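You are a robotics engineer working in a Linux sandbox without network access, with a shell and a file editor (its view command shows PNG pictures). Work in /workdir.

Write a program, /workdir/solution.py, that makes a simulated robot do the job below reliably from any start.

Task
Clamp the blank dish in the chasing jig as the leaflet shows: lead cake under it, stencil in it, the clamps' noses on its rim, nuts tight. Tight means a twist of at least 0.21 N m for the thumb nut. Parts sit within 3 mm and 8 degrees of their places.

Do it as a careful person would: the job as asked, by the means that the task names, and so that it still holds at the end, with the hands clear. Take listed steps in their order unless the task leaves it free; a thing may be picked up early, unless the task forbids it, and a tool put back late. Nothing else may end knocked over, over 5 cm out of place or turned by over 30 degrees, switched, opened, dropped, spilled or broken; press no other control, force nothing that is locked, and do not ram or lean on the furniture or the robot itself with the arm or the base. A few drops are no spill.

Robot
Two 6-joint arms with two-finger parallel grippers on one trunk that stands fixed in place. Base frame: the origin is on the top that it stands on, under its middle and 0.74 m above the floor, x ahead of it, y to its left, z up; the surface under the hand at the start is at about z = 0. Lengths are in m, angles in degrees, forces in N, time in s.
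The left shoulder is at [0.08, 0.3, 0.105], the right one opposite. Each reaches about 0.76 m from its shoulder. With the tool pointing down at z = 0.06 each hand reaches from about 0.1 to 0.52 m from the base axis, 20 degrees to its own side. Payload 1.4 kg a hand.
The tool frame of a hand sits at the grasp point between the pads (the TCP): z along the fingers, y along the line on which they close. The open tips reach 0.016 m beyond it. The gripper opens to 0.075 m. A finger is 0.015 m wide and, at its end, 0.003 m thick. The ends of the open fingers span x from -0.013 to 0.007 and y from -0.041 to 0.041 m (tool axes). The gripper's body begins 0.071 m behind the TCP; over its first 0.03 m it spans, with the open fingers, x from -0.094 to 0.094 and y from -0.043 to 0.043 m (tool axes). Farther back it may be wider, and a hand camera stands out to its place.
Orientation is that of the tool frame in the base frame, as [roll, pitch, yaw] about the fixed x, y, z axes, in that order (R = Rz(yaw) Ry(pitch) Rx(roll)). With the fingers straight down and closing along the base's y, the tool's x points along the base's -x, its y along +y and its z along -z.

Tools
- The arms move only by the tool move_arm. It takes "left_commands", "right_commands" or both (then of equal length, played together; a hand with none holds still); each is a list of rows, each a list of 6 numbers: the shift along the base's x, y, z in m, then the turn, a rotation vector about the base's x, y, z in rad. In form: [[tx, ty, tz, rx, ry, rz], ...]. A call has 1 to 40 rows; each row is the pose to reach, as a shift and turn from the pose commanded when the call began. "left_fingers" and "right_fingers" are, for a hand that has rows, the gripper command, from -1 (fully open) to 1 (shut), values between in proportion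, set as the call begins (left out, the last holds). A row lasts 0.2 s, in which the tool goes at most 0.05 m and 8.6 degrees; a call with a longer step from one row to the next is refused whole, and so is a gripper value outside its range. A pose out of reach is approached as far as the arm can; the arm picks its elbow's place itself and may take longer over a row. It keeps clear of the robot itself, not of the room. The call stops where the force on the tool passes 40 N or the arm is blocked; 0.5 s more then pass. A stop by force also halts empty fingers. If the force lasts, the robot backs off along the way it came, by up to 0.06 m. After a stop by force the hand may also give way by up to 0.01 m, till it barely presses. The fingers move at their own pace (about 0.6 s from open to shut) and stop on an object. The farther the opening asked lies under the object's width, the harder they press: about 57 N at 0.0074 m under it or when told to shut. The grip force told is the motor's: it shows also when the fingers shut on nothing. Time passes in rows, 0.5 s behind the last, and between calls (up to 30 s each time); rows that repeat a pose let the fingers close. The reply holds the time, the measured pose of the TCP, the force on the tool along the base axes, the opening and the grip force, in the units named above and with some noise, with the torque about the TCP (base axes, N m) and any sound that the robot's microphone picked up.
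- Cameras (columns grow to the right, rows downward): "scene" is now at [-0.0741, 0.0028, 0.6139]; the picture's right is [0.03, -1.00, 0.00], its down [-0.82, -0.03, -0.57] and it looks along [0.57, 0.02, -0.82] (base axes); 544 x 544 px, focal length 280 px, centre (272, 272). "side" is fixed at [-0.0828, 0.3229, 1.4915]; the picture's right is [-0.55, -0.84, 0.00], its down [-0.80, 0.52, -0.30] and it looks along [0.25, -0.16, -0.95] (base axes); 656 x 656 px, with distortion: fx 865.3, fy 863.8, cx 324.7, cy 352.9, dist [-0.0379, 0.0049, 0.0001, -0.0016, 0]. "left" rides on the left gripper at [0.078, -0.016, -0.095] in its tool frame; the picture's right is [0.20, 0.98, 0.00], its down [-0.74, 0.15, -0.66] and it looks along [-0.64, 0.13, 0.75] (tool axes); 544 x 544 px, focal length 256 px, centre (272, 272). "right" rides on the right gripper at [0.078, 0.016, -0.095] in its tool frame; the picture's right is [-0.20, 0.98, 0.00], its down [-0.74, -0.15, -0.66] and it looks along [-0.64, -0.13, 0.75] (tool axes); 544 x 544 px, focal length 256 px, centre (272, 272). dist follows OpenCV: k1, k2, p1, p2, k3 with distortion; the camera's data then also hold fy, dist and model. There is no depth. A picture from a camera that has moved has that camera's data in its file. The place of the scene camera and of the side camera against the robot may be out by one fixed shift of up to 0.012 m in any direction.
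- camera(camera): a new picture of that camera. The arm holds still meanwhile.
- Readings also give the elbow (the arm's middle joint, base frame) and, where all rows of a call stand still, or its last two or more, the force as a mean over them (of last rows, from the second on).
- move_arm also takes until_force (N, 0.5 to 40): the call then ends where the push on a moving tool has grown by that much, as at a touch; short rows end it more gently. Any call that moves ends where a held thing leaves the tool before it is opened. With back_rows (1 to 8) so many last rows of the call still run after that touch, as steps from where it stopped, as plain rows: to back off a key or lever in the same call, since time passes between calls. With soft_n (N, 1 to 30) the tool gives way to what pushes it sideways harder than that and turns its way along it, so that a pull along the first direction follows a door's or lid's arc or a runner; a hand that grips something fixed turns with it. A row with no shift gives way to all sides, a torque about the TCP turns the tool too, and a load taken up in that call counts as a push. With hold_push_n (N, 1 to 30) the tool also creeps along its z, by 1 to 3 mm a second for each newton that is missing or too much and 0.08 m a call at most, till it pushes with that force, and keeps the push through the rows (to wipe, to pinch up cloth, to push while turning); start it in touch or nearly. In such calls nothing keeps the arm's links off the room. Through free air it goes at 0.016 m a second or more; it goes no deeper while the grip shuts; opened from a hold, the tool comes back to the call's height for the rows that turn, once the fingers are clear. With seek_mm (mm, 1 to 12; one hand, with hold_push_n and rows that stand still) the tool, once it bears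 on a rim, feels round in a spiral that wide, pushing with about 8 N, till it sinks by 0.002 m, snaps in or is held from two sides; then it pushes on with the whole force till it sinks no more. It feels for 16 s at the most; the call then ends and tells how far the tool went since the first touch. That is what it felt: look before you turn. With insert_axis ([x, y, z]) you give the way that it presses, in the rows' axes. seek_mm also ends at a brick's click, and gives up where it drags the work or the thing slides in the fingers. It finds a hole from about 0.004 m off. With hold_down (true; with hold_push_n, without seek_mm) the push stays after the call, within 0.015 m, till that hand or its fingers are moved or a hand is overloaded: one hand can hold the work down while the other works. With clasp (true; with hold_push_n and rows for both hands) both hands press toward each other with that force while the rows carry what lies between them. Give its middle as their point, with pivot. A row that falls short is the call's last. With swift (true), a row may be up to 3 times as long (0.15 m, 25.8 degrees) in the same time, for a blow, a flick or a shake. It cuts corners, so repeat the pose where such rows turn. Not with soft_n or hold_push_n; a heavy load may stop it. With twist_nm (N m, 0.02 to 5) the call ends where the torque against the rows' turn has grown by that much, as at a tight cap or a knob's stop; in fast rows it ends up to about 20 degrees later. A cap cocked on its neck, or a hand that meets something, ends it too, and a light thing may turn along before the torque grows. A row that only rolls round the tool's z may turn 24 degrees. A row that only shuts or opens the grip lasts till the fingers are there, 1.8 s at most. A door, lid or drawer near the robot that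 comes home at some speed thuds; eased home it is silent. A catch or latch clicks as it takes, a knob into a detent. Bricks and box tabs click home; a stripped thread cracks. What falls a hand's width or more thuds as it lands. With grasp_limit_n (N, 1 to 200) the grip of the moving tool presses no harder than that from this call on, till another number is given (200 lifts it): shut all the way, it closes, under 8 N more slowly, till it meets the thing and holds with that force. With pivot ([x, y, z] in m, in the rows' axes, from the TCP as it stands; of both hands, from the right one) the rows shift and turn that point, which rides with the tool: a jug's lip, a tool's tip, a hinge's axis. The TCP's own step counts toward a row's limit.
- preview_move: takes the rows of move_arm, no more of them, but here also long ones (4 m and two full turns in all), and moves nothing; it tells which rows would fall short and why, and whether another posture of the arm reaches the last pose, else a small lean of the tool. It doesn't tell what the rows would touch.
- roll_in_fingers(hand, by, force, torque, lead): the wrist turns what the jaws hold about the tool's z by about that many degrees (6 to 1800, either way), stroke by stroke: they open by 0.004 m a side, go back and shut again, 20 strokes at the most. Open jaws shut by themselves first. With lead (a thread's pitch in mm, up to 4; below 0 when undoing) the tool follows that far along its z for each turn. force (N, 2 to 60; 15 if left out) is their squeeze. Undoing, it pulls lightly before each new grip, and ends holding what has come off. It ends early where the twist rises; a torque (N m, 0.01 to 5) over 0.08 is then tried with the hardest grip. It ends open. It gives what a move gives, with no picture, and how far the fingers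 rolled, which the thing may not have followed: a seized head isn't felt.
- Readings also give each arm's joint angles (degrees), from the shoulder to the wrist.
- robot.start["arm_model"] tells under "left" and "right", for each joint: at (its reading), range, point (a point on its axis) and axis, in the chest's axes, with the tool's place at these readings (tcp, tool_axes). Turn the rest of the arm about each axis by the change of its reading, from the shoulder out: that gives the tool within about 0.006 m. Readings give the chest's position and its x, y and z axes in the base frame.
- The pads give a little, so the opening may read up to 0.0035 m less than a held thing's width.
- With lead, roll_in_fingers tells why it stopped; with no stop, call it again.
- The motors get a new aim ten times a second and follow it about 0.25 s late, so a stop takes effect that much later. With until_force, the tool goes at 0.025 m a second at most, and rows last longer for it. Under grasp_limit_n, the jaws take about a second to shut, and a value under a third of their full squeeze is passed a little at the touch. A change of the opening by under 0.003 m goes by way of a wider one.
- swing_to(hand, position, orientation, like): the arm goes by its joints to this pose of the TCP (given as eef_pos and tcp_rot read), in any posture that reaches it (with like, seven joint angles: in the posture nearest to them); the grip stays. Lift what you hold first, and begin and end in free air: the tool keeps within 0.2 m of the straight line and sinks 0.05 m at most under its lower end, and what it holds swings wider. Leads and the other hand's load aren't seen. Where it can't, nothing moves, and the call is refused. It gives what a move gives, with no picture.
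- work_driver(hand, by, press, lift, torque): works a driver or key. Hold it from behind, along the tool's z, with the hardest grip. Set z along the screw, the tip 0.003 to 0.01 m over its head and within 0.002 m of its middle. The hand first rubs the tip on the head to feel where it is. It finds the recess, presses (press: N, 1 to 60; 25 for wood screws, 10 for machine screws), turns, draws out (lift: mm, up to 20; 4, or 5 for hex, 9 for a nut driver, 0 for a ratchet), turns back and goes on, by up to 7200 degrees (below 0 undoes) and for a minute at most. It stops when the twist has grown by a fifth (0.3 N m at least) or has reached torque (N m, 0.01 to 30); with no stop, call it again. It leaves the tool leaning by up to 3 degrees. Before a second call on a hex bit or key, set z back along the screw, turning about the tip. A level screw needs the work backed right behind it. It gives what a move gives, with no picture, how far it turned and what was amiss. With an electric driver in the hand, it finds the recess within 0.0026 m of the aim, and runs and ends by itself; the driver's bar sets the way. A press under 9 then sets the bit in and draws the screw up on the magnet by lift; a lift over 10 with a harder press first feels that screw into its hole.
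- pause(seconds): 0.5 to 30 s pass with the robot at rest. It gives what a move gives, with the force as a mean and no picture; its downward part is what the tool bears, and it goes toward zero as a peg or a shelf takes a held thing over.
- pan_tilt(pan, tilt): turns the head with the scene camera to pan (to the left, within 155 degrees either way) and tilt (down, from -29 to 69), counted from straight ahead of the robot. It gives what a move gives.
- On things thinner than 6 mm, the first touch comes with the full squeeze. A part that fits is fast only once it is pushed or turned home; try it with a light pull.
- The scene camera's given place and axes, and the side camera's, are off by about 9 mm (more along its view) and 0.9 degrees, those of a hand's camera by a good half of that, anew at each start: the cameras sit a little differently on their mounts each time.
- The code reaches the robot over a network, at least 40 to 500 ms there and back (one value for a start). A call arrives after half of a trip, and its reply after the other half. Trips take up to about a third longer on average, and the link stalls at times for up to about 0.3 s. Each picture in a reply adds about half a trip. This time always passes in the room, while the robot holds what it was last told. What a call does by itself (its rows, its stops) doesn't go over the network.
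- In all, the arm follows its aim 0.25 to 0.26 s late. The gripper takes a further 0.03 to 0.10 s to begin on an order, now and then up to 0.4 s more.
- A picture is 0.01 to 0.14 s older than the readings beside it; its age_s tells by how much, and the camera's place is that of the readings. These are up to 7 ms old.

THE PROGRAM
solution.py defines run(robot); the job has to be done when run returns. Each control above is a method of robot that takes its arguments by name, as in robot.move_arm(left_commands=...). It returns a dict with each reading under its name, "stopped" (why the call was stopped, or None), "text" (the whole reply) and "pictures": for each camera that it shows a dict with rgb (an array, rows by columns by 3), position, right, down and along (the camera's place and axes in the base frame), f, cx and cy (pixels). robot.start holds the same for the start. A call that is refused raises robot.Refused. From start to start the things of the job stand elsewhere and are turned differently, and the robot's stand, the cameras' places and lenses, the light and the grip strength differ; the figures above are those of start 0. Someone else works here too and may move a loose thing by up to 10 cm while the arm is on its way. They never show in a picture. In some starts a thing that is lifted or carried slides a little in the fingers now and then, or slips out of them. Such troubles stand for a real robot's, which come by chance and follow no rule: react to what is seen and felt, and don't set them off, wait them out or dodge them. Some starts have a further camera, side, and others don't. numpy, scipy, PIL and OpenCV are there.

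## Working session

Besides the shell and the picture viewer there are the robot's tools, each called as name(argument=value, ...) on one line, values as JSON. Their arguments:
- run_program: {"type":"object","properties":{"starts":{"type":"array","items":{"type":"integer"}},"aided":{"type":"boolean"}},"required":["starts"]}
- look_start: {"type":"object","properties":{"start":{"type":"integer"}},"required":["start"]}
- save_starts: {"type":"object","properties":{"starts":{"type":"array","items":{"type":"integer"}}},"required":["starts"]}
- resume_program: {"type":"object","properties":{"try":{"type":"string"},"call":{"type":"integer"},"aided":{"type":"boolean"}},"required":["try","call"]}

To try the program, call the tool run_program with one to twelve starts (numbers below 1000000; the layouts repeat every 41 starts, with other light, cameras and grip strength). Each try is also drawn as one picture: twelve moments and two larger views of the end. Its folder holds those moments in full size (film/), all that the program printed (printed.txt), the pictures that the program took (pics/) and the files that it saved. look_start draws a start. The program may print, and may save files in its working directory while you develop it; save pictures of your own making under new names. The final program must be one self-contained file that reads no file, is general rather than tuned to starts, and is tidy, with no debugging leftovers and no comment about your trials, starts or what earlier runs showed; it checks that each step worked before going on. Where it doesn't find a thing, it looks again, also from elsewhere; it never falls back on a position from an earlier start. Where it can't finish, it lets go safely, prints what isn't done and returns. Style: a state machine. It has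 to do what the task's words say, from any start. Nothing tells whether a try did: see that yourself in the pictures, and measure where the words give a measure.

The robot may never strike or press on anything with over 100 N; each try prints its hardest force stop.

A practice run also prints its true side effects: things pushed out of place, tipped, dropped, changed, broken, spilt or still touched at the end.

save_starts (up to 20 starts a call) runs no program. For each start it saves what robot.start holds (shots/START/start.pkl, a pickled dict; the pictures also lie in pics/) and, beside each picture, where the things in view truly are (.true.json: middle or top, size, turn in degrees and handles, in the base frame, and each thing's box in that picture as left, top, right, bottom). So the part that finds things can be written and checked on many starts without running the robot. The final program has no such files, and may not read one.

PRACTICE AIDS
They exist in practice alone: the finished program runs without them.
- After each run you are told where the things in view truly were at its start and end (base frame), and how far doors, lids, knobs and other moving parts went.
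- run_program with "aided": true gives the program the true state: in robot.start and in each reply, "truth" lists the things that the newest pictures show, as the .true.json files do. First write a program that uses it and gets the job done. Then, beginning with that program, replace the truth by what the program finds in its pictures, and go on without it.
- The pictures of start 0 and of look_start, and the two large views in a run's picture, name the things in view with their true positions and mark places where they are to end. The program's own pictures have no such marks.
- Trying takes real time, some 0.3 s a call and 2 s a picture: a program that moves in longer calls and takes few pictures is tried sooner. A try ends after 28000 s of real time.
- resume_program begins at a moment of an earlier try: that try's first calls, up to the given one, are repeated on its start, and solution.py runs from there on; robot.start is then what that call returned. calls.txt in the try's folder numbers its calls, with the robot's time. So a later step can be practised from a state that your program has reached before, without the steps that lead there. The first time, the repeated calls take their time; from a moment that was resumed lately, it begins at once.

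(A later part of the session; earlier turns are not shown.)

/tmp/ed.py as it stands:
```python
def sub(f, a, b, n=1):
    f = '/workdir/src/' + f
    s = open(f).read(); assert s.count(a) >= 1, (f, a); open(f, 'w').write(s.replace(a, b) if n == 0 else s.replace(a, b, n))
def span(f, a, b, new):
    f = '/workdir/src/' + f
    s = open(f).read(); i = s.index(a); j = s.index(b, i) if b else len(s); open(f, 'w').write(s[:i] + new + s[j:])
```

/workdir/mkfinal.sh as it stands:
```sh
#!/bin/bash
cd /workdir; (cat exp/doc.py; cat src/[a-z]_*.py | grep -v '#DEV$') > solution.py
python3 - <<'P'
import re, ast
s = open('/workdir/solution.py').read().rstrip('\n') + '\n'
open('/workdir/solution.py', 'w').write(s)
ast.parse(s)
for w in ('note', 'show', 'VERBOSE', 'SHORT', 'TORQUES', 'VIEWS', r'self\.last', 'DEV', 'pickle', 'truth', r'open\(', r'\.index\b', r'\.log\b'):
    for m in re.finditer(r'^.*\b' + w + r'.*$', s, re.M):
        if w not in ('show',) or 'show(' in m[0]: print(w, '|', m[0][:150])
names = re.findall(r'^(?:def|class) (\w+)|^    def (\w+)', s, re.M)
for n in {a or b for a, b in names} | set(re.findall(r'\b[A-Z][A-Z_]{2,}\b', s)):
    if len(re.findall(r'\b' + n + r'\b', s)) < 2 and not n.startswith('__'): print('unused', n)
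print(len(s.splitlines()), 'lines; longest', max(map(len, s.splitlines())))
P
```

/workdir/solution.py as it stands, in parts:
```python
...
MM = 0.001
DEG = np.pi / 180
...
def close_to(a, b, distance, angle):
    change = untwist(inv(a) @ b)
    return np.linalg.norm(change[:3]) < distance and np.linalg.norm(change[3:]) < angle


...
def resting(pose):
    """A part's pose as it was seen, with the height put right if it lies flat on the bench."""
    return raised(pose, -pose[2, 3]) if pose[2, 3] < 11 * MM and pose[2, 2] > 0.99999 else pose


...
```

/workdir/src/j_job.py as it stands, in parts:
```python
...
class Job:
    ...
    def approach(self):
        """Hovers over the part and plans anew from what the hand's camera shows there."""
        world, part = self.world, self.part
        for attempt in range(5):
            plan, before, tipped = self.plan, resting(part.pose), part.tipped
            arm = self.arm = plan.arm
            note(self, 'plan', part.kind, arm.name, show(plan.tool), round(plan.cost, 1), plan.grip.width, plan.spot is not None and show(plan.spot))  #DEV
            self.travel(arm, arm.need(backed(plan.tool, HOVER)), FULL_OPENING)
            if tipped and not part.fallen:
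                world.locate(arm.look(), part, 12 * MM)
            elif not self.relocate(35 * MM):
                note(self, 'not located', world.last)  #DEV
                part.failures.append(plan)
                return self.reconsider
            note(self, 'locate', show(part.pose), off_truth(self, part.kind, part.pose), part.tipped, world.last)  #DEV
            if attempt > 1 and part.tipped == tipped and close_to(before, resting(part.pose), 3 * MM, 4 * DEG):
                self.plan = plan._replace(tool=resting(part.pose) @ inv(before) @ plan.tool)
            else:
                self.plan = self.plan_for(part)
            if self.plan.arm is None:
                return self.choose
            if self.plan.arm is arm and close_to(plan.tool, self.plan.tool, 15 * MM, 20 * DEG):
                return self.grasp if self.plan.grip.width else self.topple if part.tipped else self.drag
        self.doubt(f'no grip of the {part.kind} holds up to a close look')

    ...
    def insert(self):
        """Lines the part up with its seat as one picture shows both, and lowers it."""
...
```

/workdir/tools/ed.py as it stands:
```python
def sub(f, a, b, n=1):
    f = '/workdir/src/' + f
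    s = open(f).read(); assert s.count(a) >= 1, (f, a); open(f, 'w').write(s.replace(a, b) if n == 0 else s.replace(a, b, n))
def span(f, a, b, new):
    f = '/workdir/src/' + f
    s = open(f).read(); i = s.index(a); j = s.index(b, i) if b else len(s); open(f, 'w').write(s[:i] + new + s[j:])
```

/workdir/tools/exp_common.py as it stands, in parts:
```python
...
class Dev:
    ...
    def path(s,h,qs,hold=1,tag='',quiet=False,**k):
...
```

```bash
cd /workdir; python3 - <<'P'
import sys
sys.path.insert(0,'tools')
from ed import *
sub('j_job.py', """            if attempt > 1 and part.tipped == tipped and close_to(before, resting(part.pose), 3 * MM, 4 * DEG):
""", """            steady = close_to(before, resting(part.pose), (2 * attempt + 1) * MM, 2 * attempt * DEG)
            if attempt > 1 and part.tipped == tipped and steady:
""")
P
./mkfinal.sh; sed -n 1,520p solution.py
```

```text
\.log\b |     red, green, blue = np.moveaxis(np.log(np.maximum(view.sample(pixels), 0) + 4), 2, 0)
unused INTER_CUBIC
unused BORDER_CONSTANT
unused BORDER_REPLICATE
unused TCP
2162 lines; longest 127
"""Clamps the blank dish in the chasing jig: cake, dish, stencil, three clamps, three thumb nuts.

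The class Job at the end is the state machine. Before it come the geometry, the arms, the shapes
of the things and how they are found in pictures, the obstacles, and the planning of grips.
"""
import contextlib
import copy
import itertools
import re
from collections import namedtuple
from functools import lru_cache, partial

import cv2
import numpy as np
from scipy import ndimage
from scipy.optimize import least_squares
from scipy.spatial import ConvexHull
from scipy.spatial.transform import Rotation

MM = 0.001
DEG = np.pi / 180
UP = np.array([0.0, 0.0, 1.0])
RANDOM = np.random.default_rng(0)


class Trouble(Exception):
    """A step did not work out and has to be tried anew."""


# ---------------------------------------------------------------- geometry

def turn_about(axis, angle):
    """The rotation about a base axis, for one angle or an array of them."""
    i, j = (axis + 1) % 3, (axis + 2) % 3
    axes = np.zeros(np.shape(angle) + (3, 3))
    axes[..., axis, axis] = 1
    axes[..., i, i] = axes[..., j, j] = np.cos(angle)
    axes[..., j, i], axes[..., i, j] = np.sin(angle), -np.sin(angle)
    return axes


rx, ry, rz = (partial(turn_about, axis) for axis in range(3))


def unit(v):
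    v = np.asarray(v, float)
    return v / np.maximum(np.linalg.norm(v, axis=-1, keepdims=True), 1e-12)


def frame(position=(0, 0, 0), axes=np.eye(3)):
    pose = np.zeros(np.broadcast_shapes(np.shape(position)[:-1], np.shape(axes)[:-2]) + (4, 4))
    pose[..., :3, 3], pose[..., :3, :3], pose[..., 3, 3] = position, axes, 1
    return pose


def flat(x, y, yaw=0.0, z=0.0):
    return frame((x, y, z), rz(yaw))


def inv(pose):
    return frame(-pose[:3, :3].T @ pose[:3, 3], pose[:3, :3].T)


def apply(pose, points):
    """Points of a body at one pose, or at each of an array of poses."""
    points = np.asarray(points)
    position = pose[..., :3, 3] if min(pose.ndim - 1, points.ndim) == 1 else pose[..., None, :3, 3]
    return points @ np.swapaxes(pose[..., :3, :3], -1, -2) + position


def twist(x):
    return frame(x[:3], cv2.Rodrigues(np.asarray(x[3:6], float))[0])


def turn_of(axes):
    return Rotation.from_matrix(axes).as_rotvec()


def untwist(pose):
    return np.r_[pose[:3, 3], turn_of(pose[:3, :3])]


def shifted(pose, shift):
    return frame(pose[..., :3, 3] + shift, pose[..., :3, :3])


def raised(pose, height):
    return shifted(pose, height * UP)


def between(a, b, share):
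    turn = cv2.Rodrigues(share * turn_of(b[:3, :3] @ a[:3, :3].T))[0]
    return frame(a[:3, 3] + share * (b[:3, 3] - a[:3, 3]), turn @ a[:3, :3])


def yaw_of(pose):
    return np.arctan2(pose[..., 1, 0], pose[..., 0, 0])


def level(pose):
    return frame(pose[:3, 3], rz(yaw_of(pose)))


def apart(a, b):
    """Distance of two poses as seen from above."""
    return np.linalg.norm(a[:2, 3] - b[:2, 3])


def close_to(a, b, distance, angle):
    change = untwist(inv(a) @ b)
    return np.linalg.norm(change[:3]) < distance and np.linalg.norm(change[3:]) < angle


def downward(yaw, lean=0.0):
    """Tool axes with the camera looking towards yaw and the fingers leaning that way."""
    return rz(yaw) @ ry(np.pi - lean)


# ---------------------------------------------------------------- shapes

class Shape:
    """Edge samples of a body, and the convex solids that may hide them.

    A row holds a point, the edge's direction, the normals of the two faces that meet
    there, and whether the edge also shows where it is no outline.
    """

    def __init__(self, rows=(), solids=()):
        self.rows = np.reshape(np.asarray(rows, float), (-1, 13))
        self.solids = list(solids)

    def __add__(self, other):
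        return Shape(np.vstack([self.rows, other.rows]), self.solids + other.solids)

    def moved(self, pose):
        axes, rows = pose[:3, :3], self.rows.copy()
        rows[:, :12] = (rows[:, :12].reshape(-1, 3) @ axes.T).reshape(-1, 12)
        rows[:, :3] += pose[:3, 3]
        normals = [s[:, :3] @ axes.T for s in self.solids]
        return Shape(rows, [np.c_[n, s[:, 3] - n @ pose[:3, 3]] for n, s in zip(normals, self.solids)])

    def seen_from(self, eye):
        rows = self.rows
        sight = eye - rows[:, :3]
        first, second = (rows[:, 6:9] * sight).sum(1) > 0, (rows[:, 9:12] * sight).sum(1) > 0
        rows = rows[(first != second) | (first & second & (rows[:, 12] > 0))]
        return rows[~hidden(rows[:, :3], eye, self.solids)]


def hidden(points, eye, solids, swell=-0.2 * MM):
    """Tells for each point whether one of the solids lies between it and the eye."""
    out = np.zeros(len(points), bool)
    length = np.linalg.norm(eye - points, axis=1)
    rays = (eye - points) / length[:, None]
    for faces in solids:
        height, rate = points @ faces[:, :3].T + faces[:, 3] - swell, rays @ faces[:, :3].T
        reach = -height / np.where(np.abs(rate) < 1e-9, 1e-9, rate)
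        enter = np.where(rate < 0, reach, -np.inf).max(1)
        leave = np.where(rate >= 0, reach, np.inf).min(1)
        out |= (leave > np.maximum(enter, 0) + 0.25 * MM) & (enter < length)
    return out


def solid(points):
    return np.unique(np.round(ConvexHull(points).equations, 7), axis=0)


def edge(a, b, first, second, count, crease=True):
    a, b = np.asarray(a, float), np.asarray(b, float)
    shares = 0.1 + 0.8 * (np.arange(count) + 0.5) / max(count, 1)
    return [np.r_[a + (b - a) * t, unit(b - a), first, second, crease] for t in shares]


def prism(outline, foot, top, counts, upright, foot_edges=True, bevel=0.1):
    """An upright prism over an anticlockwise outline, bevelled at its top; sizes in mm."""
    corners, foot, top, bevel = np.c_[outline, np.zeros(len(outline))] * MM, foot * MM, top * MM, bevel * MM
    sides = list(zip(corners, np.roll(corners, -1, 0)))
    normals = [unit(np.cross(b - a, UP)) for a, b in sides]
    rows, points = [], []
    for i, ((a, b), normal) in enumerate(zip(sides, normals)):
        inner, outer = top * UP - bevel * normal, (top - bevel) * UP
        rows += edge(a + inner, b + inner, UP, unit(UP + normal), counts[i], False)
        rows += edge(a + outer, b + outer, unit(UP + normal), normal, counts[i])
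        rows += edge(a + foot * UP, b + foot * UP, -UP, normal, counts[i] * foot_edges)
        rows += edge(a + foot * UP, a + top * UP, normals[i - 1], normal, upright)
        inset = bevel * (normal + normals[i - 1]) / (1 + normal @ normals[i - 1])
        points += [a + foot * UP, a + outer, a - inset + top * UP]
    return Shape(rows, [solid(points)])


def box(x0, x1, y0, y1, *rest):
    return prism([[x0, y0], [x1, y0], [x1, y1], [x0, y1]], *rest)


def lathe(profile, count, upright=0, filled=True, creases=True):
    """A body of revolution with a profile of (radius, height) points; sizes in mm."""
    def at(v, a):
        return np.array([v[0] * np.cos(a), v[0] * np.sin(a), v[1]])

    profile = np.array(profile) * MM
    steps = np.diff(profile, axis=0)
    normals = unit(np.c_[steps[:, 1], -steps[:, 0]])
    rows = [np.r_[at(profile[i], a), -np.sin(a), np.cos(a), 0, at(normals[i - 1], a), at(normals[i], a), creases]
            for i in range(1, len(profile) - 1) for a in np.arange(count) * 2 * np.pi / count]
    for i, normal in enumerate(normals):
        if normal[0] > 0.9 and steps[i, 1] > 4 * MM:
            for a in np.arange(0, 360, 10) * DEG:
                rows += edge(at(profile[i], a), at(profile[i + 1], a),
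                             at(normal, a - 5 * DEG), at(normal, a + 5 * DEG), upright, False)
    corners = [at(v, a) for v in profile for a in np.arange(0, 360, 18) * DEG]
    return Shape(rows, [solid(corners)] if filled else [])


def loft(near, far, count, cap=0):
    """The solid between two quadrilaterals, of which only the outline shows."""
    middle = np.vstack([near, far]).mean(0)
    normals, rows = [], []
    for i, j in zip(range(4), (1, 2, 3, 0)):
        normal = unit(np.cross(far[j] - near[i], far[i] - near[j]))
        normals.append(normal * np.sign(normal @ (near[i] + near[j] + far[i] + far[j] - 4 * middle)))
    for i, j in zip(range(4), (1, 2, 3, 0)):
        rows += edge(near[i], far[i], normals[i - 1], normals[i], count, False)
        rows += edge(near[i], near[j], UP, normals[i], cap, False)
    return Shape(rows, [solid(np.vstack([near, far]))])


# Cross-sections of a finger in mm: tool z, its two x and its two distances from the jaw.
FINGER = np.array([[14.33, 5.99, -6.15, 0.0, 2.81], [-12.3, 6.01, -29.03, 0.72, 7.53],
                   [-52.0, 6.27, -65.02, 3.56, 23.91]])
TIP = FINGER[0][0] * MM


def finger_sections(width, side):
    return [np.array([[x * MM, side * (width / 2 + y * MM), z * MM]
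                      for x, y in ((front, inner), (front, outer), (back, outer), (back, inner))])
            for z, front, back, inner, outer in FINGER]


def fingers_shape(width):
    shape = Shape()
    for side in (1, -1):
        tip, knee, root = finger_sections(width, side)
        shape += loft(tip, knee, 16, 4) + loft(knee, root, 16)
    return shape


PLATE_RADIUS, PLATE_TOP, STUD_CIRCLE = 122 * MM, 13.9 * MM, 88.2 * MM


def jig_shape():
    """The jig, with its x axis through the block that faces the leaflet."""
    shape = lathe([[0, 0], [122, 0], [122, 13.9], [0, 13.9]], 120)
    shape += lathe([[33.5, 13.9], [33.5, 19.3], [29.8, 19.3], [29.8, 13.9]], 40, filled=False)
    post = box(78.9, 116, -16.4, 16.4, 13.9, 50.6, [8] * 4, 8, False)
    post += box(102.4, 116, -10.7, 10.7, 50.6, 55.9, [5] * 4, 0, False)
    for y in (10.7, -16.9):
        post += box(102.4, 116.2, y, y + 6.2, 50.6, 62.9, [4, 1, 4, 1], 3, False)
    post += lathe([[2.9, 50.6], [2.9, 85], [1.9, 86], [0, 86]], 14, 10, creases=False).moved(flat(STUD_CIRCLE, 0))
    lug = box(117, 140.2, -11.8, 11.8, 0, 6.2, [4, 5, 4, 0], 0)
    for piece, turns in ((post, (0, 120, 240)), (lug, (90, 270))):
        for turn in turns:
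            shape += piece.moved(flat(0, 0, turn * DEG))
    return shape


def leaflet_shape():
    """The outline of the leaflet's board, which leans back along x."""
    corners = np.array([[-96.5, 210, 0], [-96.5, -210, 0], [50, -210, 265], [50, 210, 265]]) * MM
    face = unit(np.cross(corners[1] - corners[0], corners[2] - corners[1]))
    return Shape([row for a, b in zip(corners, np.roll(corners, -1, 0)) for row in edge(a, b, face, -face, 30)])


def bore(radius, top, count=20):
    return lathe([[radius + 1, top], [radius, top], [radius, top - 2]], count, filled=False)


def rounded(profile, count, upright):
    return lathe(profile, count, upright, creases=False)


def on_side(shape, radius, height, width):
    """A bored part as it lies when tipped, with its bore along y; sizes in mm."""
    shape = shape + bore(radius, height).moved(frame(height * MM * UP, rx(np.pi)))
    return shape.moved(frame(np.array([0, height, width]) * MM / 2, rx(np.pi / 2)))


def wall(section, pieces=18):
    """The convex pieces of a ring with the given cross-section in mm."""
    step = 2 * np.pi / pieces
    points = np.array([(radius, 0, height) for radius, height in section]) * MM
    return [solid(np.vstack([points @ rz(k * step), points @ rz((k + 1) * step)])) for k in range(pieces)]


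JIG, LEAFLET = jig_shape(), leaflet_shape()
SHAPES = {
    'cake': rounded([[0, 0], [27, 0], [28, 1], [28, 13], [27, 14], [0, 14]], 72, 3),
    'dish': rounded([[0, 1], [62, 3], [66, 8], [70, 30], [69.5, 30.8], [0, 30.8]], 90, 4)
    + lathe([[68, 30.8], [67.2, 30.8], [64, 8]], 90, filled=False, creases=False),
    'stencil': rounded([[0, 0.6], [60.6, 0.6], [60.6, 2.8], [0, 2.8]], 90, 0)
    + rounded([[0, 2.8], [8.3, 2.8], [9.6, 27], [10.6, 29.5], [10.6, 35], [9.8, 36], [0, 36]], 24, 6),
    'clamp': prism([[24.5, -4.1], [24.5, 4.1], [12.3, 10], [-26.15, 10], [-26.15, -10], [12.3, -10]],
                   -0.25, 12.3, [4, 6, 14, 8, 14, 6], 3, bevel=0.8) + bore(5.2, 12.3),
    'nut': rounded([[0, 0], [12.4, 0], [13.9, 1.5], [13.9, 14], [12.65, 15.25], [0, 15.25]], 48, 4) + bore(4.1, 15.25),
}
# Seen from straight above, a nut shows mostly its gleaming top.
NUT_TOP = rounded([[0, 15], [12.9, 15], [12.9, 15.25], [0, 15.25]], 48, 0) + bore(4.1, 15.25)
TIPPED = {'clamp': on_side(SHAPES['clamp'], 5.2, 12.3, 20), 'nut': on_side(SHAPES['nut'], 4.1, 15.25, 27.6)}
# What of each part hides other things: the dish is hollow.
SCREENS = {**SHAPES, 'dish': Shape(solids=rounded([[0, 1], [62, 3], [64, 6.5], [0, 6.5]], 0, 0).solids
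                                   + wall([(63, 3), (66.5, 8), (70.5, 30.8), (67.7, 30.8), (64.5, 8)]))}


# ---------------------------------------------------------------- pictures

Fit = namedtuple('Fit', 'pose quality count share weight')
NO_FIT = Fit(np.eye(4), 0.0, 0, 0.0, np.zeros((6, 6)))
FACINGS = 8


class View:
    """A picture with the pose of its camera, and what is known to stand in front of things."""

    def __init__(self, picture, pose=None):
        self.rgb = np.asarray(picture['rgb'])
        self.image = cv2.GaussianBlur(self.rgb.astype(np.float32), (0, 0), 0.6)
        self.focal = picture['f']
        self.centre = np.array([picture['cx'], picture['cy']]) - 0.5
        self.pose = camera_pose(picture) if pose is None else pose
        self.blocked = np.zeros(self.rgb.shape[:2], bool)
        self.screens, self.fingers, self.responses = [], [], {}
        self.joints = self.tool = None

    def pixels(self, points):
        """Projects points given in the camera's frame."""
        return points[..., :2] / np.maximum(points[..., 2:], 1e-3) * self.focal + self.centre

    def project(self, points):
        return self.pixels(apply(inv(self.pose), points))

    def clear(self, pixels):
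        size = np.array(self.blocked.shape[::-1])
        column, row = np.moveaxis(np.clip(np.round(pixels), 0, size - 1).astype(int), -1, 0)
        return ((pixels > 3) & (pixels < size - 4)).all(-1) & ~self.blocked[row, column]

    def without(self, bodies):
        """This view with the pictures of convex bodies, given by their corners, left out."""
        view, mask = copy.copy(self), self.blocked.astype(np.uint8)
        for corners in bodies + self.fingers:
            points = in_front(apply(inv(self.pose), corners), 30 * MM)
            if len(points):
                outline = cv2.convexHull(self.pixels(points).astype(np.int32))
                cv2.fillConvexPoly(mask, outline, 1)
                cv2.polylines(mask, [outline], True, 1, 3)
        view.blocked, view.responses = mask > 0, {}
        return view

    def distance(self, pose):
        return np.linalg.norm(self.pose[:3, 3] - pose[:3, 3])

    def span(self, pose, reach):
        return int(reach * self.focal / self.distance(pose)) + 3

    def edges(self, shape, pose):
        """The edge samples that should show: their points, pixels and normals in the picture."""
        local = inv(self.pose) @ pose
        rows = shape.seen_from(inv(local)[:3, 3])
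        rows = rows[self.clear(self.pixels(apply(local, rows[:, :3])))]
        rows = rows[~hidden(apply(pose, rows[:, :3]), self.pose[:3, 3], self.screens, 1.0 * MM)]
        pixels = self.pixels(apply(local, rows[:, :3]))
        along = unit(self.pixels(apply(local, rows[:, :3] + 1e-4 * rows[:, 3:6])) - pixels)
        return rows[:, :3], pixels, along[:, ::-1] * [1, -1]

    def sample(self, pixels, image=None):
        pixels = pixels.astype(np.float32)
        return cv2.remap(self.image if image is None else image, pixels[..., 0], pixels[..., 1],
                         cv2.INTER_CUBIC, borderMode=cv2.BORDER_REPLICATE)

    def nearest_edges(self, pixels, normals, reach):
        """Distance along each normal to the likeliest edge, and that edge's contrast."""
        steps = np.arange(-reach - 1, reach + 1.01, 0.5)
        lines = pixels[:, None] + steps[None, :, None] * normals[:, None]
        along = (normals[:, ::-1] * [1, -1])[:, None]
        profile = sum(self.sample(lines + offset * along) for offset in (-1.5, 0, 1.5)) / 3
        slope, steps = np.linalg.norm(profile[:, 2:] - profile[:, :-2], axis=2), steps[1:-1]
        inner = slope[:, 1:-1]
        score = ((inner >= slope[:, :-2]) & (inner > slope[:, 2:])) * np.sqrt(inner)
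        score *= np.exp(-0.5 * (steps[1:-1] / (0.8 * reach)) ** 2)
        best, found = score.argmax(1) + 1, score.max(1) > 0
        before, peak, after = (slope[np.arange(len(pixels)), best + k] for k in (-1, 0, 1))
        distance = steps[best] + 0.25 * (before - after) / np.minimum(before - 2 * peak + after, -1e-6)
        return distance * found, peak * found

    def fit(self, shape, pose, spread, reaches=(6, 4, 3, 2, 2), prior=None):
        """Moves a shape until its edges lie on those of the picture.

        spread says how far it may be from the prior pose, along and about its own axes.
        """
        prior, stiffness = pose if prior is None else prior, np.diag(1 / np.array(spread) ** 2)
        for reach in reaches:
            points, pixels, normals = self.edges(shape, pose)
            if len(points) < 10:
                return NO_FIT._replace(pose=pose)
            distance, contrast = self.nearest_edges(pixels, normals, reach)
            goal, trust = (pixels * normals).sum(1) + distance, np.clip(contrast / 16, 0, 1)
            for _ in range(4):
                local = inv(self.pose) @ pose
                seen = apply(local, points)
                error = goal - (self.pixels(seen) * normals).sum(1)
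                rate = np.c_[normals, -(normals * seen[:, :2]).sum(1) / seen[:, 2]]
                rate = rate * self.focal / seen[:, 2:] @ local[:3, :3]
                rate = np.c_[rate, np.cross(points, rate)]
                say = trust / (1 + (error / (0.25 * reach)) ** 2)
                weight = rate.T @ (rate * say[:, None])
                pull = rate.T @ (say * error) - stiffness @ untwist(inv(prior) @ pose)
                pose = pose @ twist(np.linalg.solve(weight + stiffness, pull))
        share = len(points) / max(len(shape.seen_from((inv(pose) @ self.pose)[:3, 3])), 1)
        close = np.abs(error) < max(0.8, 0.45 * MM * self.focal / self.distance(pose))
        return Fit(pose, float((trust * close).mean()), len(points), share, weight)

    def response(self, slack):
        """For each facing, how much an edge of that facing lies within slack of each pixel."""
        if slack not in self.responses:
            maps = edge_maps(self.image) * ~self.blocked
            disc = cv2.getStructuringElement(cv2.MORPH_ELLIPSE, (2 * slack + 1,) * 2)
            self.responses[slack] = np.array([cv2.blur(cv2.dilate(m, disc), (3, 3)) for m in maps])
        return self.responses[slack]

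    def agreement(self, shape, pose):
        """How well the picture's edges run along a shape's: grain has edges too, but not facing that way."""
        _, pixels, normals = self.edges(shape, pose)
        columns, rows = np.round(pixels).astype(int).T
        return self.response(1)[facing_of(normals), rows, columns].sum() / max(len(pixels), 10)

    def search(self, shape, poses, span, spread, slack=1, keep=4):
        """Slides the shape up to span pixels around each of the poses and fits the best matches."""
        maps = np.pad(self.response(slack), ((0, 0), (span, span), (span, span)))
        stride, found = max(slack, 1), []
        for pose in poses:
            points, pixels, normals = self.edges(shape, pose)
            if len(points) < 10:
                continue
            thin = slice(None, None, len(points) // 200 + 1)
            score = np.mean([maps[k, v:v + 2 * span + 1:stride, u:u + 2 * span + 1:stride] for (u, v), k
                             in zip(np.round(pixels[thin]).astype(int), facing_of(normals[thin]))], axis=0)
            for row, column in zip(*np.nonzero(score == ndimage.maximum_filter(score, 7))):
                found.append((score[row, column], pose, points.mean(0), np.array([column, row]) * stride - span))
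        fits = []
        for _, pose, middle, slide in sorted(found, key=lambda f: -f[0])[:keep]:
            start = self.slid(pose, middle, slide, spread)
            fits.append(self.fit(shape, start, spread, (3 * slack + 2, 2 * slack + 2, 3, 2, 2), prior=pose))
        return best_of(fits + [NO_FIT._replace(pose=poses[0])])

    def hunt(self, shape, pose, span, spread, enough):
        """Searches from random poses within the spread, and again around the best match, till it is good."""
        best = self.search(shape, [pose], span, spread, 1 + (span > 20))
        for scale in (0.8, 0.5, 0.8, 0.3):
            if best.quality < enough:
                around = pose if scale > 0.6 else best.pose
                seeds = [around @ twist(x) for x in RANDOM.normal(size=(40, 6)) * spread * scale]
                best = best_of([best, self.search(shape, seeds, span, spread, 1 + (span * scale > 20), 8)])
        return best

    def slid(self, pose, point, slide, spread):
        """The likeliest pose in which the given point of a body shows so many pixels away."""
        goal, variance = self.project(apply(pose, point)) + slide, np.array(spread) ** 2
        for _ in range(3):
            here = self.project(apply(pose, point))
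            rate = np.array([self.project(apply(pose @ twist(step), point)) - here
                             for step in 1e-5 * np.eye(6)]).T / 1e-5
            pose = pose @ twist(variance * (rate.T @ np.linalg.solve(rate * variance @ rate.T + 0.1 * np.eye(2),
                                                                     goal - here)))
        return pose


def best_of(fits):
    return max(fits, key=lambda fit: fit.quality * min(fit.share, 0.5), default=NO_FIT)


def in_front(points, depth):
    """The corners of a convex body that is cut off at that depth before the camera."""
    ahead, behind = points[points[:, 2] > depth], points[points[:, 2] <= depth, None]
    cuts = ahead + (behind - ahead) * (ahead[:, 2:] - depth) / (ahead - behind)[..., 2:]
    return np.vstack([ahead, cuts.reshape(-1, 3)])


def camera_pose(picture):
    axes = np.array([picture['right'], picture['down'], picture['along']], float).T
    return frame(picture['position'], Rotation.from_matrix(axes).as_matrix())


def facing_of(normals):
    return np.round(np.arctan2(normals[:, 1], normals[:, 0]) / np.pi * FACINGS).astype(int) % FACINGS


def edge_maps(image, contrast=8.0):
    """Edge strength from 0 to 1, for each direction in which an edge may face."""
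    dx, dy = (cv2.Sobel(image, cv2.CV_32F, *order) / 8 for order in ((1, 0), (0, 1)))
    xx, yy, xy = (dx * dx).sum(2), (dy * dy).sum(2), (dx * dy).sum(2)
    strength, facing = np.sqrt(xx + yy), 0.5 * np.arctan2(2 * xy, xx - yy)
    strength = strength ** 2 / (strength ** 2 + contrast ** 2)
    return np.array([strength * np.cos(facing - k * np.pi / FACINGS) ** 8 for k in range(FACINGS)], np.float32)


# ---------------------------------------------------------------- arms

SIDES = {'left': 1.0, 'right': -1.0}
SHOULDER, UPPER_ARM, FOREARM, WRIST = 0.02, 0.264, np.hypot(0.06, 0.245), 0.074
BEND = np.arctan2(0.06, 0.245)
TOOL = np.array([0.044, 0.0, 0.1663])
LOWEST = np.array([-148, -88, 17, -88, -88, -118]) * DEG
HIGHEST = np.array([148, 118, 175, 88, 88, 118]) * DEG
MOUNTS = {'left': twist([0.0779, -0.0162, -0.095, -0.5998, -0.48814, 1.30365]),
          'right': twist([0.0779, 0.0162, -0.095, -0.51513, -0.63265, 1.68977])}
STIFFNESS = np.array([80.0, 80.0, 80.0, 10.0, 10.0, 10.0])
FRICTION = np.array([0.4, 1.0, 0.85, 0.75, 0.65, 0.6]) * DEG
LEVERS = np.array([0.4, 0.4, 0.35, 0.25, 0.18, 0.1])
TUCKED, AT_EASE = np.array([[-32, 106, 80, 0, 0], [10, 75, 80, 0, 0]]) * DEG
FULL_OPENING = 75 * MM
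GRIPPER_ROW = 385
```

```bash
cd /workdir; sed -n 520,1020p solution.py
```

```text
def base_of(name):
    return np.array([0.06, 0.3 * SIDES[name], 0.105])


def link_frames(name, q):
    """Frames at the shoulder, the elbow, the forearm's end, the wrist and the TCP."""
    swing = frame(base_of(name), rz(q[..., 0]))
    shoulder = swing @ frame((SHOULDER, 0, 0), ry(q[..., 1]))
    elbow = shoulder @ frame((0, 0, UPPER_ARM), ry(q[..., 2]))
    forearm = elbow @ frame((-0.06, 0, 0.245), ry(q[..., 3]))
    wrist = forearm @ frame((0, 0, WRIST), rx(q[..., 4]) @ rz(q[..., 5]))
    return shoulder, elbow, forearm, wrist, wrist @ frame(TOOL)


def forward(name, q):
    return link_frames(name, q)[-1]


def inverse(name, pose):
    """The joints for a pose or an array of poses; beyond its reach the arm is stretched out."""
    x, y, z = np.moveaxis(apply(pose, -TOOL) - base_of(name), -1, 0)
    swing = np.arctan2(y, x)
    axes = rz(-swing) @ pose[..., :3, :3]
    pitch = np.arctan2(axes[..., 0, 2], axes[..., 2, 2]) % (2 * np.pi)
    out, up = np.hypot(x, y) - SHOULDER - WRIST * np.sin(pitch), z - WRIST * np.cos(pitch)
    cosine = np.clip((out * out + up * up - UPPER_ARM ** 2 - FOREARM ** 2) / (2 * UPPER_ARM * FOREARM), -1, 1)
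    elbow = np.arccos(cosine)
    shoulder = np.arctan2(out, up) - np.arctan2(FOREARM * np.sin(elbow), UPPER_ARM + FOREARM * cosine)
    return np.stack([swing, shoulder, elbow + BEND, pitch - shoulder - elbow - BEND,
                     np.arcsin(np.clip(-axes[..., 1, 2], -1, 1)), np.arctan2(axes[..., 1, 0], axes[..., 1, 1])], -1)


def droop(q):
    """How far the links' weight bends the joints beyond what their motors read."""
    pitch = q[..., 1:4].sum(-1)
    upper, fore, hand = np.sin([q[..., 1], q[..., 1] + q[..., 2] - BEND, pitch])
    return np.stack([0 * hand, 0.4 * upper + 0.23 * fore, 0.39 * fore + 0.1 * hand, 0.72 * hand,
                     0.54 * np.sin(q[..., 4]) * np.cos(pitch), 0 * hand], -1) * DEG


def usable(q, margin=3 * DEG):
    """Whether joints are within their ranges, with the wrist clear of the base's axis."""
    out = SHOULDER + UPPER_ARM * np.sin(q[..., 1]) + FOREARM * np.sin(q[..., 1] + q[..., 2] - BEND) \
        + WRIST * np.sin(q[..., 1:4].sum(-1))
    return np.all((q > LOWEST + margin) & (q < HIGHEST - margin), -1) & (out > 50 * MM)


def balls_along(a, b, radius, count):
    return np.c_[np.linspace(a, b, count), np.broadcast_to(radius, count)] * MM


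@lru_cache(None)
def hand_balls(name, opening_mm):
    """Balls (x, y, z, radius) that fill the fingers, the gripper's body and the camera."""
    side, balls = SIDES[name], []
    for z in (13, 8, 2, -5, -13, -23, -34, -47, -60):
        front, back, inner, outer = (np.interp(-z, -FINGER[:, 0], column) for column in FINGER.T[1:])
        radius, count = (outer - inner) / 2, 3 + int((front - back) / 15)
        for y in np.array([1, -1]) * (opening_mm / 2 + inner + radius):
            balls.append(balls_along((front - radius, y, z), (back + radius, y, z), radius, count))
    for y in (-22, 22):
        balls.append(balls_along((-72, y, -88), (-16, y, -88), 24, 3))
    balls.append(balls_along((-44, 0, -112), (-44, 0, -140), 42, 2))
    balls.append(balls_along((10, -8 * side, -118), (62, -14 * side, -108), 14, 3))
    balls.append(balls_along((82, -17 * side, -100), (82, -17 * side, -100), 19, 1))
    return np.vstack(balls)


LINK_BALLS = (balls_along((0, 0, 160), (0, 0, 264), np.array([38, 42, 45, 50]), 4),
              balls_along((-60, 0, 20), (-60, 0, 245), np.array([48, 44, 38, 38, 38, 42]), 6),
              balls_along((0, 0, 74), (-55, 0, 74), 40, 2))


def arm_balls(name, q, hand):
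    """Centres and radii of the balls that fill an arm, the hand's first."""
    shoulder, elbow, forearm, _, tool = link_frames(name, q)
    groups = list(zip((tool, shoulder, elbow, forearm), (hand, *LINK_BALLS)))
    return (np.concatenate([apply(pose, balls[:, :3]) for pose, balls in groups], -2),
            np.concatenate([balls[:, 3] for _, balls in groups]))


class Link:
    """Passes calls to the robot and keeps the newest readings."""

    def __init__(self, robot):
        self.robot = robot
        self.readings = robot.start

    def call(self, control, **arguments):
        try:
            reply = getattr(self.robot, control)(**arguments)
        except self.robot.Refused as refusal:
            raise Trouble(f'{control} was refused: {refusal}') from None
        if 'left_eef_pos' in reply:
            self.readings = reply
        return reply

    def picture(self, camera):
        return self.call('camera', camera=camera)['pictures'][camera]

    def scene(self, pan, tilt):
        self.call('pan_tilt', pan=float(np.clip(pan / DEG, -150, 150)), tilt=float(np.clip(tilt / DEG, 0, 68)))
        view = View(self.picture('scene'))
        return view


class Arm:
    """One arm with its hand camera.

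    Joints are counted as the motors read them. Poses are true ones: the readings with the
    joints' offsets and the base's shift and tilt, all measured with the camera. Commands lead
    the wanted joints by the lag that friction causes, which is learnt on the way.
    """

    def __init__(self, link, name):
        self.link, self.name = link, name
        self.errors = np.zeros(11)
        self.mount = MOUNTS[name]
        self.band, self.bias, self.load = FRICTION.copy(), np.zeros(6), None
        self.home = self.aim = self.joints
        self.aim_known, self.barred = True, []
        self.mount_quality = 0.0
        self.measure_mount(link.readings.get('pictures', {}).get(name) or link.picture(name))

    @property
    def reading(self):
        readings = self.link.readings
        axes = Rotation.from_euler('xyz', readings[self.name + '_tcp_rot'], degrees=True).as_matrix()
        return frame(readings[self.name + '_eef_pos'], axes)

    @property
    def joints(self):
        return inverse(self.name, self.reading)

    @property
    def width(self):
        return max(self.link.readings[self.name + '_gripper_width'], 0.0)

    @property
    def pose(self):
        return self.pose_at(self.joints)

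    def stand(self, errors):
        base = frame(base_of(self.name))
        return base @ twist(np.r_[errors[6:], 0]) @ inv(base)

    def offsets(self, q, errors):
        return errors[:6] + droop(q) - droop(self.home)

    def pose_at(self, q, errors=None):
        errors = self.errors if errors is None else errors
        return self.stand(errors) @ forward(self.name, q + self.offsets(q, errors))

    def joints_for(self, pose):
        q = inverse(self.name, inv(self.stand(self.errors)) @ pose)
        return q - self.offsets(q - self.offsets(q, self.errors), self.errors)

    def need(self, pose):
        q = self.joints_for(pose)
        if not usable(q, 0.3 * DEG):
            raise Trouble(f'the {self.name} arm does not reach {np.round(pose[:3, 3], 3)}')
        return q

    def send(self, aims, opening=None, stride=35 * MM, turn=8 * DEG, rest=2, **options):
        """Takes the command through the given joints."""
        path = [self.aim]
        for aim in aims:
            start, aim = path[-1], np.clip(aim, LOWEST, HIGHEST)
            for count in itertools.count(1):
                steps = [start + (aim - start) * k / count for k in range(count + 1)]
                poses = [forward(self.name, q) for q in steps]
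                moves = np.array([untwist(inv(a) @ b) for a, b in zip(poses, poses[1:])])
                if np.linalg.norm(moves[:, :3], axis=1).max() <= stride \
                        and np.linalg.norm(moves[:, 3:], axis=1).max() <= turn:
                    break
            path += steps[1:]
        path = path[1:] + [path[-1]] * rest
        if opening is not None:
            options[self.name + '_fingers'] = float(np.clip(1 - 2 * opening / FULL_OPENING, -1, 1))
        while path:
            origin, poses = forward(self.name, self.aim), forward(self.name, np.array(path[:40]))
            rows = np.c_[poses[:, :3, 3] - origin[:3, 3], turn_of(poses[:, :3, :3] @ origin[:3, :3].T)]
            rows = list(itertools.takewhile(lambda row: np.linalg.norm(row[3:]) < 170 * DEG, rows.tolist()))
            reply = self.link.call('move_arm', **{self.name + '_commands': rows}, **options)
            short = re.search(r'out of reach.*?row (\d+)', reply['text'])
            if reply['stopped'] or short:
                self.aim, self.aim_known = self.joints + self.sag(self.joints), False
                if short and len(path) > 1:
                    row = int(short[1]) - 1
                    self.barred.append(path[row])
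                    self.send(path[max(row - 4, 0):row][:1], rest=1) if row else None
                raise Trouble(f"the {self.name} arm stopped: {reply['stopped'] or 'out of reach'}")
            self.aim, path = path[len(rows) - 1], path[len(rows):]

    def sag(self, q):
        """How far the command has to lead the joints for the hand to stay there without friction."""
        if self.load is None:
            return self.bias
        force, point = self.load
        places = apply(self.pose_at(q + 1e-5 * np.eye(7, 6)), point)
        return self.bias - (places[:6] - places[6]) @ force / 1e-5 / STIFFNESS

    def recover_aim(self):
        """In free air, sets the command to a known pose again after a stop has changed it."""
        if self.aim_known:
            return
        aim = np.clip(self.joints + self.sag(self.joints), LOWEST + DEG, HIGHEST - DEG)
        pose = forward(self.name, aim)
        with contextlib.suppress(Trouble):
            self.link.call('swing_to', hand=self.name, position=pose[:3, 3].tolist(),
                           orientation=Rotation.from_matrix(pose[:3, :3]).as_euler('xyz', degrees=True).tolist(),
                           like=list(self.link.readings[self.name + '_joint angles']))
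            self.aim, self.aim_known = aim, True

    def follow(self, goals, free=True, least=0.15 * DEG, extra=0.0, **options):
        """Takes the joints through the goals, each led by its friction in the way it turns."""
        here = start = self.joints
        sense, aims = np.zeros(6), []
        for goal in goals:
            moving = np.abs(goal - here) > least
            way = np.sign(goal - here) * moving
            if np.any(way != sense):
                aims.append(here + self.sag(here) + way * self.band)
            start, here, sense = here, np.where(moving, goal, here), way
            aims.append(here + self.sag(here) + sense * (self.band + extra))
        self.send(aims, **options)
        if free:
            reached = self.joints
            surplus = self.aim - reached - self.sag(reached) - sense * self.band
            surplus = np.clip(surplus, -0.6 * DEG, 0.6 * DEG) * ((reached - start) * sense > 0.1 * DEG)
            self.bias = self.bias + 0.45 * surplus
            self.band = np.clip(self.band + 0.25 * sense * surplus, 0.4 * FRICTION, 2.2 * FRICTION)

    def glide(self, pose, stride=15 * MM, **options):
        """Goes to the pose in a straight line."""
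        start = self.pose
        count = int(np.linalg.norm(pose[:3, 3] - start[:3, 3]) / (20 * MM)) + 1
        goals = [self.need(between(start, pose, k / count)) for k in range(1, count + 1)]
        self.follow(goals, stride=stride, **options)

    def settle(self, pose, point=(0, 0, 0), within=0.6 * MM, upright=2.5 * MM, rounds=14, free=True):
        """Brings a point that rides with the tool exactly over its place, at last by the wrist alone."""
        goal, place, extra = self.need(pose), apply(pose, point), np.zeros(6)
        for attempt in range(rounds):
            here = self.joints
            miss = place - apply(self.pose, point)
            turn = turn_of(pose[:3, :3] @ self.pose[:3, :3].T)
            step = np.where(np.abs(goal - here) > np.array([0.35, 0.5, 0.4, 9, 9, 9]) * DEG, goal - here, 0)
            if abs(miss[2]) > upright:
                step[1:3] = (goal - here)[1:3]
            if attempt > rounds // 2:
                step[:] = 0
            if not step.any() and np.linalg.norm(miss[:2]) < within and abs(turn[2]) < 1.0 * DEG:
                break
            step[3:] = self.wrist_step(here + step, pose, point)
            step *= np.abs(step) > np.array([0.1, 0.1, 0.1, 0.07, 0.1, 0.5]) * DEG
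            self.follow([here + step], free, least=1e-6, extra=extra, stride=5 * MM, rest=1)
            extra = (extra + 0.15 * DEG) * (step != 0) * (np.abs(self.joints - here) < 0.07 * DEG)
        return np.linalg.norm((place - apply(self.pose, point))[:2]) < 2 * within

    def dipped(self, q, depth):
        """The joints with the hand lowered by the shoulder alone, which leaves the others' friction at rest."""
        radius = np.linalg.norm((self.pose_at(q)[:3, 3] - base_of(self.name))[:2]) - SHOULDER
        return q + np.eye(6)[1] * depth / radius

    def wrist_step(self, q, pose, point):
        """The turn of the wrist's joints that brings the point over its place and keeps the heading."""
        def miss(joints):
            now = self.pose_at(joints)
            return np.r_[(apply(pose, point) - apply(now, point))[:2], 0.03 * turn_of(pose[:3, :3] @ now[:3, :3].T)]

        rates = np.array([miss(q) - miss(q + step) for step in 1e-5 * np.eye(6)[3:]]).T / 1e-5
        return np.linalg.lstsq(rates, miss(q), rcond=None)[0]

    def set_fingers(self, opening, **options):
        self.send([], opening, rest=4, **options)

    def look(self):
        """A picture of the hand camera, with the gripper masked out."""
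        picture = self.link.picture(self.name)
        if self.mount_quality < 0.85 and self.width > 0.9 * FULL_OPENING:
            self.measure_mount(picture)
        view = View(picture, self.pose @ self.mount)
        view.joints, view.tool = self.joints, self.pose
        view.blocked[GRIPPER_ROW:] = True
        view.screens = fingers_shape(self.width).moved(view.tool).solids
        view.fingers = [apply(view.tool, np.vstack(pair)) for side in (1, -1)
                        for pair in itertools.pairwise(finger_sections(self.width, side))]
        return view

    def measure_mount(self, picture):
        """Finds how the camera sits on the hand from how it sees the fingers."""
        view = View(picture, np.eye(4))
        view.blocked[GRIPPER_ROW:] = True
        shape, nominal = fingers_shape(self.width), inv(MOUNTS[self.name])
        spread = (5 * MM,) * 3 + (0.25 * DEG,) * 3
        for x, y in itertools.product((-4 * MM, 0, 4 * MM), repeat=2):
            fit = view.fit(shape, nominal @ frame((x, y, 0)), spread, (10, 6, 4, 3, 2, 2), nominal)
            if fit.quality > self.mount_quality:
                self.mount, self.mount_quality = inv(fit.pose), fit.quality


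# ---------------------------------------------------------------- calibration

class Calibration:
    """Solves for the jig's pose and the arms' errors from views of the jig."""

    # Per arm: the joints' offsets and the base's shift. For both: the tilt of the bases, which give to the arms' weight.
    ERROR_SPREAD = np.r_[np.repeat((0.2, 3.5), 3) * DEG, 20 * MM, 20 * MM, 6 * MM]
    TILT, TILT_SPREAD = np.array([[0, -0.75], [0.25, 0.4]]) * DEG

    def __init__(self, arms, jig):
        self.arms, self.sightings = arms, []
        self.guess = np.array([jig[0, 3], jig[1, 3], yaw_of(jig)])
        self.state = np.r_[self.guess, self.TILT, np.zeros(18)]

    @property
    def jig(self):
        return flat(*self.state[:3])

    def add(self, arm, view, fit):
        floor = np.diag(np.array([0.4 * MM] * 3 + [0.15 * DEG] * 3) ** 2)
        covariance = np.linalg.inv(fit.weight + 1e-3 * np.eye(6)) + floor
        self.sightings.append((arm, view.joints, inv(view.pose) @ fit.pose,
                               np.linalg.cholesky(np.linalg.inv(covariance)).T))
        self.state = least_squares(self.misfit, self.state, loss='soft_l1', f_scale=2.0, x_scale='jac', max_nfev=15).x
        for each, errors in self.errors(self.state).items():
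            each.errors = errors

    def errors(self, x):
        return {arm: np.r_[own, x[3:5]] for arm, own in zip(self.arms, x[5:].reshape(-1, 9))}

    def misfit(self, x):
        jig, errors = flat(*x[:3]), self.errors(x)
        terms = [(x[:3] - self.guess) / [15 * MM, 15 * MM, 3 * DEG], (x[3:5] - self.TILT) / self.TILT_SPREAD]
        for arm in self.arms:
            slip = (arm.pose_at(arm.home, errors[arm]) - forward(arm.name, arm.home))[:3, 3]
            terms += [errors[arm][:9] / self.ERROR_SPREAD, slip / (3 * MM)]
        for arm, q, seen, weight in self.sightings:
            terms.append(weight @ untwist(inv(arm.pose_at(q, errors[arm]) @ arm.mount @ seen) @ jig))
        return np.concatenate(terms)


# ---------------------------------------------------------------- obstacles

Block = namedtuple('Block', 'pose half ring radius')


def slab(pose, xs, ys, zs):
    """A box between the given limits in mm."""
    low, high = np.array([xs, ys, zs]).T * MM
    return Block(pose @ frame((low + high) / 2), (high - low) / 2, 0.0, 0.0)


def drum(pose, radius, zs, ring=0):
    """An upright cylinder; with ring, a tube of that radius whose wall is twice radius thick."""
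    return slab(pose, (0, 0), (0, 0), zs)._replace(ring=ring * MM, radius=radius * MM)


def outline_of(block):
    corners = np.array(list(itertools.product((-1, 1), repeat=3))) * block.half
    circle = rz(np.arange(0, 360, 30) * DEG)[:, :, 0] * (block.ring + block.radius)
    return apply(block.pose, (corners[:, None] + circle).reshape(-1, 3))


def gaps(blocks, points):
    """The distance from each point to the nearest of the blocks."""
    into = np.array([inv(block.pose)[:3] for block in blocks], np.float32)
    sizes = np.array([[*block.half, block.ring, block.radius] for block in blocks], np.float32)
    local = points.astype(np.float32) @ into[:, :, :3].reshape(-1, 3).T + into[:, :, 3].ravel()
    beyond = np.abs(local.reshape(*points.shape[:-1], -1, 3)) - sizes[:, :3]
    side = np.sqrt(np.maximum(beyond[..., 0], 0) ** 2 + np.maximum(beyond[..., 1], 0) ** 2)
    side, height = np.abs(side - sizes[:, 3]) - sizes[:, 4], beyond[..., 2]
    return np.where((side > 0) & (height > 0), np.sqrt(side ** 2 + height ** 2), np.maximum(side, height)).min(-1)


def base_blocks(name):
    base = flat(*base_of(name)[:2])
    return [slab(base, (-37, 37), (-101, 101), (0, 20)), drum(base, 42, (0, 70)), drum(base, 56, (70, 145))]


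def jig_blocks(jig):
    blocks = [drum(jig, 122, (0, 14)), drum(jig, 34, (0, 16)), slab(jig, (-12, 12), (-141, 141), (0, 10))]
    for turn in (0, 120, 240):
        post = jig @ flat(0, 0, turn * DEG)
        blocks += [slab(post, (79, 116), (-17, 17), (0, 51)), slab(post, (102, 116.5), (-17, 17), (51, 63)),
                   drum(post @ flat(STUD_CIRCLE, 0), 3, (51, 86))]
    return blocks


def leaflet_blocks(leaflet):
    board = leaflet @ frame((-96.5 * MM, 0, 0), ry(29 * DEG))
    return [slab(board, (-8, 25), (-222, 222), (0, 312)), slab(leaflet, (-20, 105), (-222, 222), (0, 130))]


def part_blocks(kind, pose):
    return {'cake': [drum(pose, 28, (0, 14))],
            'dish': [drum(pose, 3, (0, 31), ring=67), drum(pose, 64, (0, 8))],
            'stencil': [drum(pose, 60.5, (0, 2)), drum(pose, 11, (0, 36))],
            'clamp': [slab(pose, (-26, 25), (-10, 10), (0, 12))],
            'nut': [drum(pose, 14, (0, 15))]}[kind]


def arm_blocks(name, q):
    shoulder, elbow, forearm, _, tool = link_frames(name, q)
    return [drum(shoulder, 38, (-30, 220)), drum(elbow @ frame(axes=rx(90 * DEG)), 50, (-48, 48)),
            slab(elbow, (-100, -22), (-45, 45), (-30, 285)), slab(forearm, (-92, 38), (-38, 38), (0, 112)),
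            drum(tool @ frame((-44 * MM, 0, 0)), 42, (-180, -100)), slab(tool, (-96, 8), (-62, 62), (-105, -45)),
            slab(tool, (-60, 8), (-52, 52), (-45, 16)), slab(tool, (8, 100), (-34, 34), (-130, -80))]


MAST = [drum(np.eye(4), 60, (0, 34)), drum(np.eye(4), 48, (34, 85)), drum(frame(axes=ry(-5.5 * DEG)), 28, (85, 520))]
HEAD = drum(frame(axes=ry(-5.5 * DEG)), 110, (520, 700))
BASES = base_blocks('left') + base_blocks('right')
SELF_MARGIN = 12 * MM


class Space:
    """Tells how far an arm, and what it carries, stays from the obstacles and from the table."""

    def __init__(self, arm, blocks, opening, carried=()):
        self.arm, self.blocks = arm, blocks
        self.hand = np.vstack([np.reshape(carried, (-1, 4)), hand_balls(arm.name, round(opening / MM))])

    def clearance(self, joints):
        """The gaps to the nearest obstacle, to the table and to the robot's body, for each row of joints.

        The robot guards its body by its readings, so that gap is reckoned without the errors.
        """
        if not len(joints):
            return np.zeros((3, 0))
        arm, count = self.arm, len(self.hand)
        centres, radii = arm_balls(arm.name, joints, self.hand)
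        shoulder = link_frames(arm.name, joints)[0]
        hand = (centres[:, :count] - shoulder[:, None, :3, 3]) @ shoulder[:, :3, :3]
        hand[..., 2] -= np.clip(hand[..., 2], 0, UPPER_ARM)
        body = [(np.linalg.norm(hand, axis=2) - radii[:count]).min(1) - 36 * MM,
                (gaps(BASES, centres) - radii).min(1) - SELF_MARGIN]
        body += [0.6 * (np.abs(joints - q) @ LEVERS - 35 * MM) for q in arm.barred]
        centres = apply(arm.stand(arm.errors), arm_balls(arm.name, joints + arm.offsets(joints, arm.errors), self.hand)[0])
        return np.array([(gaps(self.blocks, centres) - radii).min(1), (centres[..., 2] - radii).min(1), np.min(body, 0)])

    def room(self, joints):
        """The clearance in transit, where the table may bear parts that were not seen."""
        return (self.clearance(joints) - [[0], [32 * MM], [0]]).min(0)

    def route(self, goal, margin=20 * MM, count=300):
        """A free way from the arm's joints to the goal, straight or over random waypoints."""
        ends = np.array([self.arm.joints, goal])
        end_places, end_room = self.arm.pose_at(ends)[:, :3, 3], self.room(ends)

        def length(a, b):
            return np.linalg.norm((a - b) * LEVERS, axis=-1)

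        def passable(a, b):
            steps = np.linspace(a, b, int(np.abs(b - a) @ LEVERS / (15 * MM)) + 2)
            away = np.linalg.norm(self.arm.pose_at(steps)[:, None, :3, 3] - end_places, axis=2)
            return np.all(self.room(steps) >= np.minimum(margin, (end_room - 2 * MM + 0.15 * away).min(1)))

        def way_to(node, tree):
            nearest = sorted(tree[1:], key=lambda way: length(way[-1], node))[:2]
            return next((way + [node] for way in tree[:1] + nearest if passable(way[-1], node)), None)

        if passable(*ends):
            return [goal]
        nodes = ends[0] + np.clip(RANDOM.uniform(-0.3, 1.3, (count, 1)), 0, 1) * (ends[1] - ends[0])
        nodes += RANDOM.uniform([-30, -55, -25, -35, -20, -40], [30, 0, 40, 15, 20, 40], (count, 6)) \
            * RANDOM.uniform(0.15, 1, (count, 1)) * DEG
        nodes = np.vstack([nodes[usable(nodes)]] + [np.r_[end[0], TUCKED] for end in ends])
        nodes = nodes[self.room(nodes) >= min(margin, end_room.min() + 5 * MM)]
        trees = [[[end]] for end in ends]
        for node in nodes[np.argsort(length(nodes, ends[0]) + length(nodes, ends[1]))]:
            out, back = ways = [way_to(node, tree) for tree in trees]
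            if out and back:
                return out[1:] + back[-2::-1]
            for tree, way in zip(trees, ways):
                tree += [way] if way else []
        if margin > 10 * MM:
            return self.route(goal, 10 * MM, 2 * count)
        raise Trouble(f'the {self.arm.name} arm finds no free way')


# ---------------------------------------------------------------- finding things

GRID = 2.5 * MM
GRID_X, GRID_Y = np.arange(-0.35, 0.9, GRID), np.arange(-0.95, 0.95, GRID)
CELLS = np.stack(np.broadcast_arrays(GRID_X[:, None], GRID_Y, 0.0), -1)
RADII = {'cake': 28 * MM, 'dish': 70 * MM, 'stencil': 60 * MM, 'clamp': 26 * MM, 'nut': 14 * MM}
HEIGHTS = {'cake': 14 * MM, 'dish': 31 * MM, 'stencil': 36 * MM, 'clamp': 12 * MM, 'nut': 15 * MM}
# A part's patch of colour: its radius, the gap to the bench around it, and its height.
LOOKS = {'dish': (70 * MM, 15 * MM, 22 * MM), 'stencil': (60 * MM, 10 * MM, 3 * MM), 'cake': (28 * MM, 5 * MM, 10 * MM),
         'nut': (14 * MM, 6 * MM, 10 * MM), 'clamp': (17 * MM, 13 * MM, 11 * MM)}
Tones = namedtuple('Tones', 'blue red light known')
Sighting = namedtuple('Sighting', 'score fit lie')
SURE = 0.42


def overhead(view, height, within=True):
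    """The picture laid on a level plane, as tones against those of the table around."""
```

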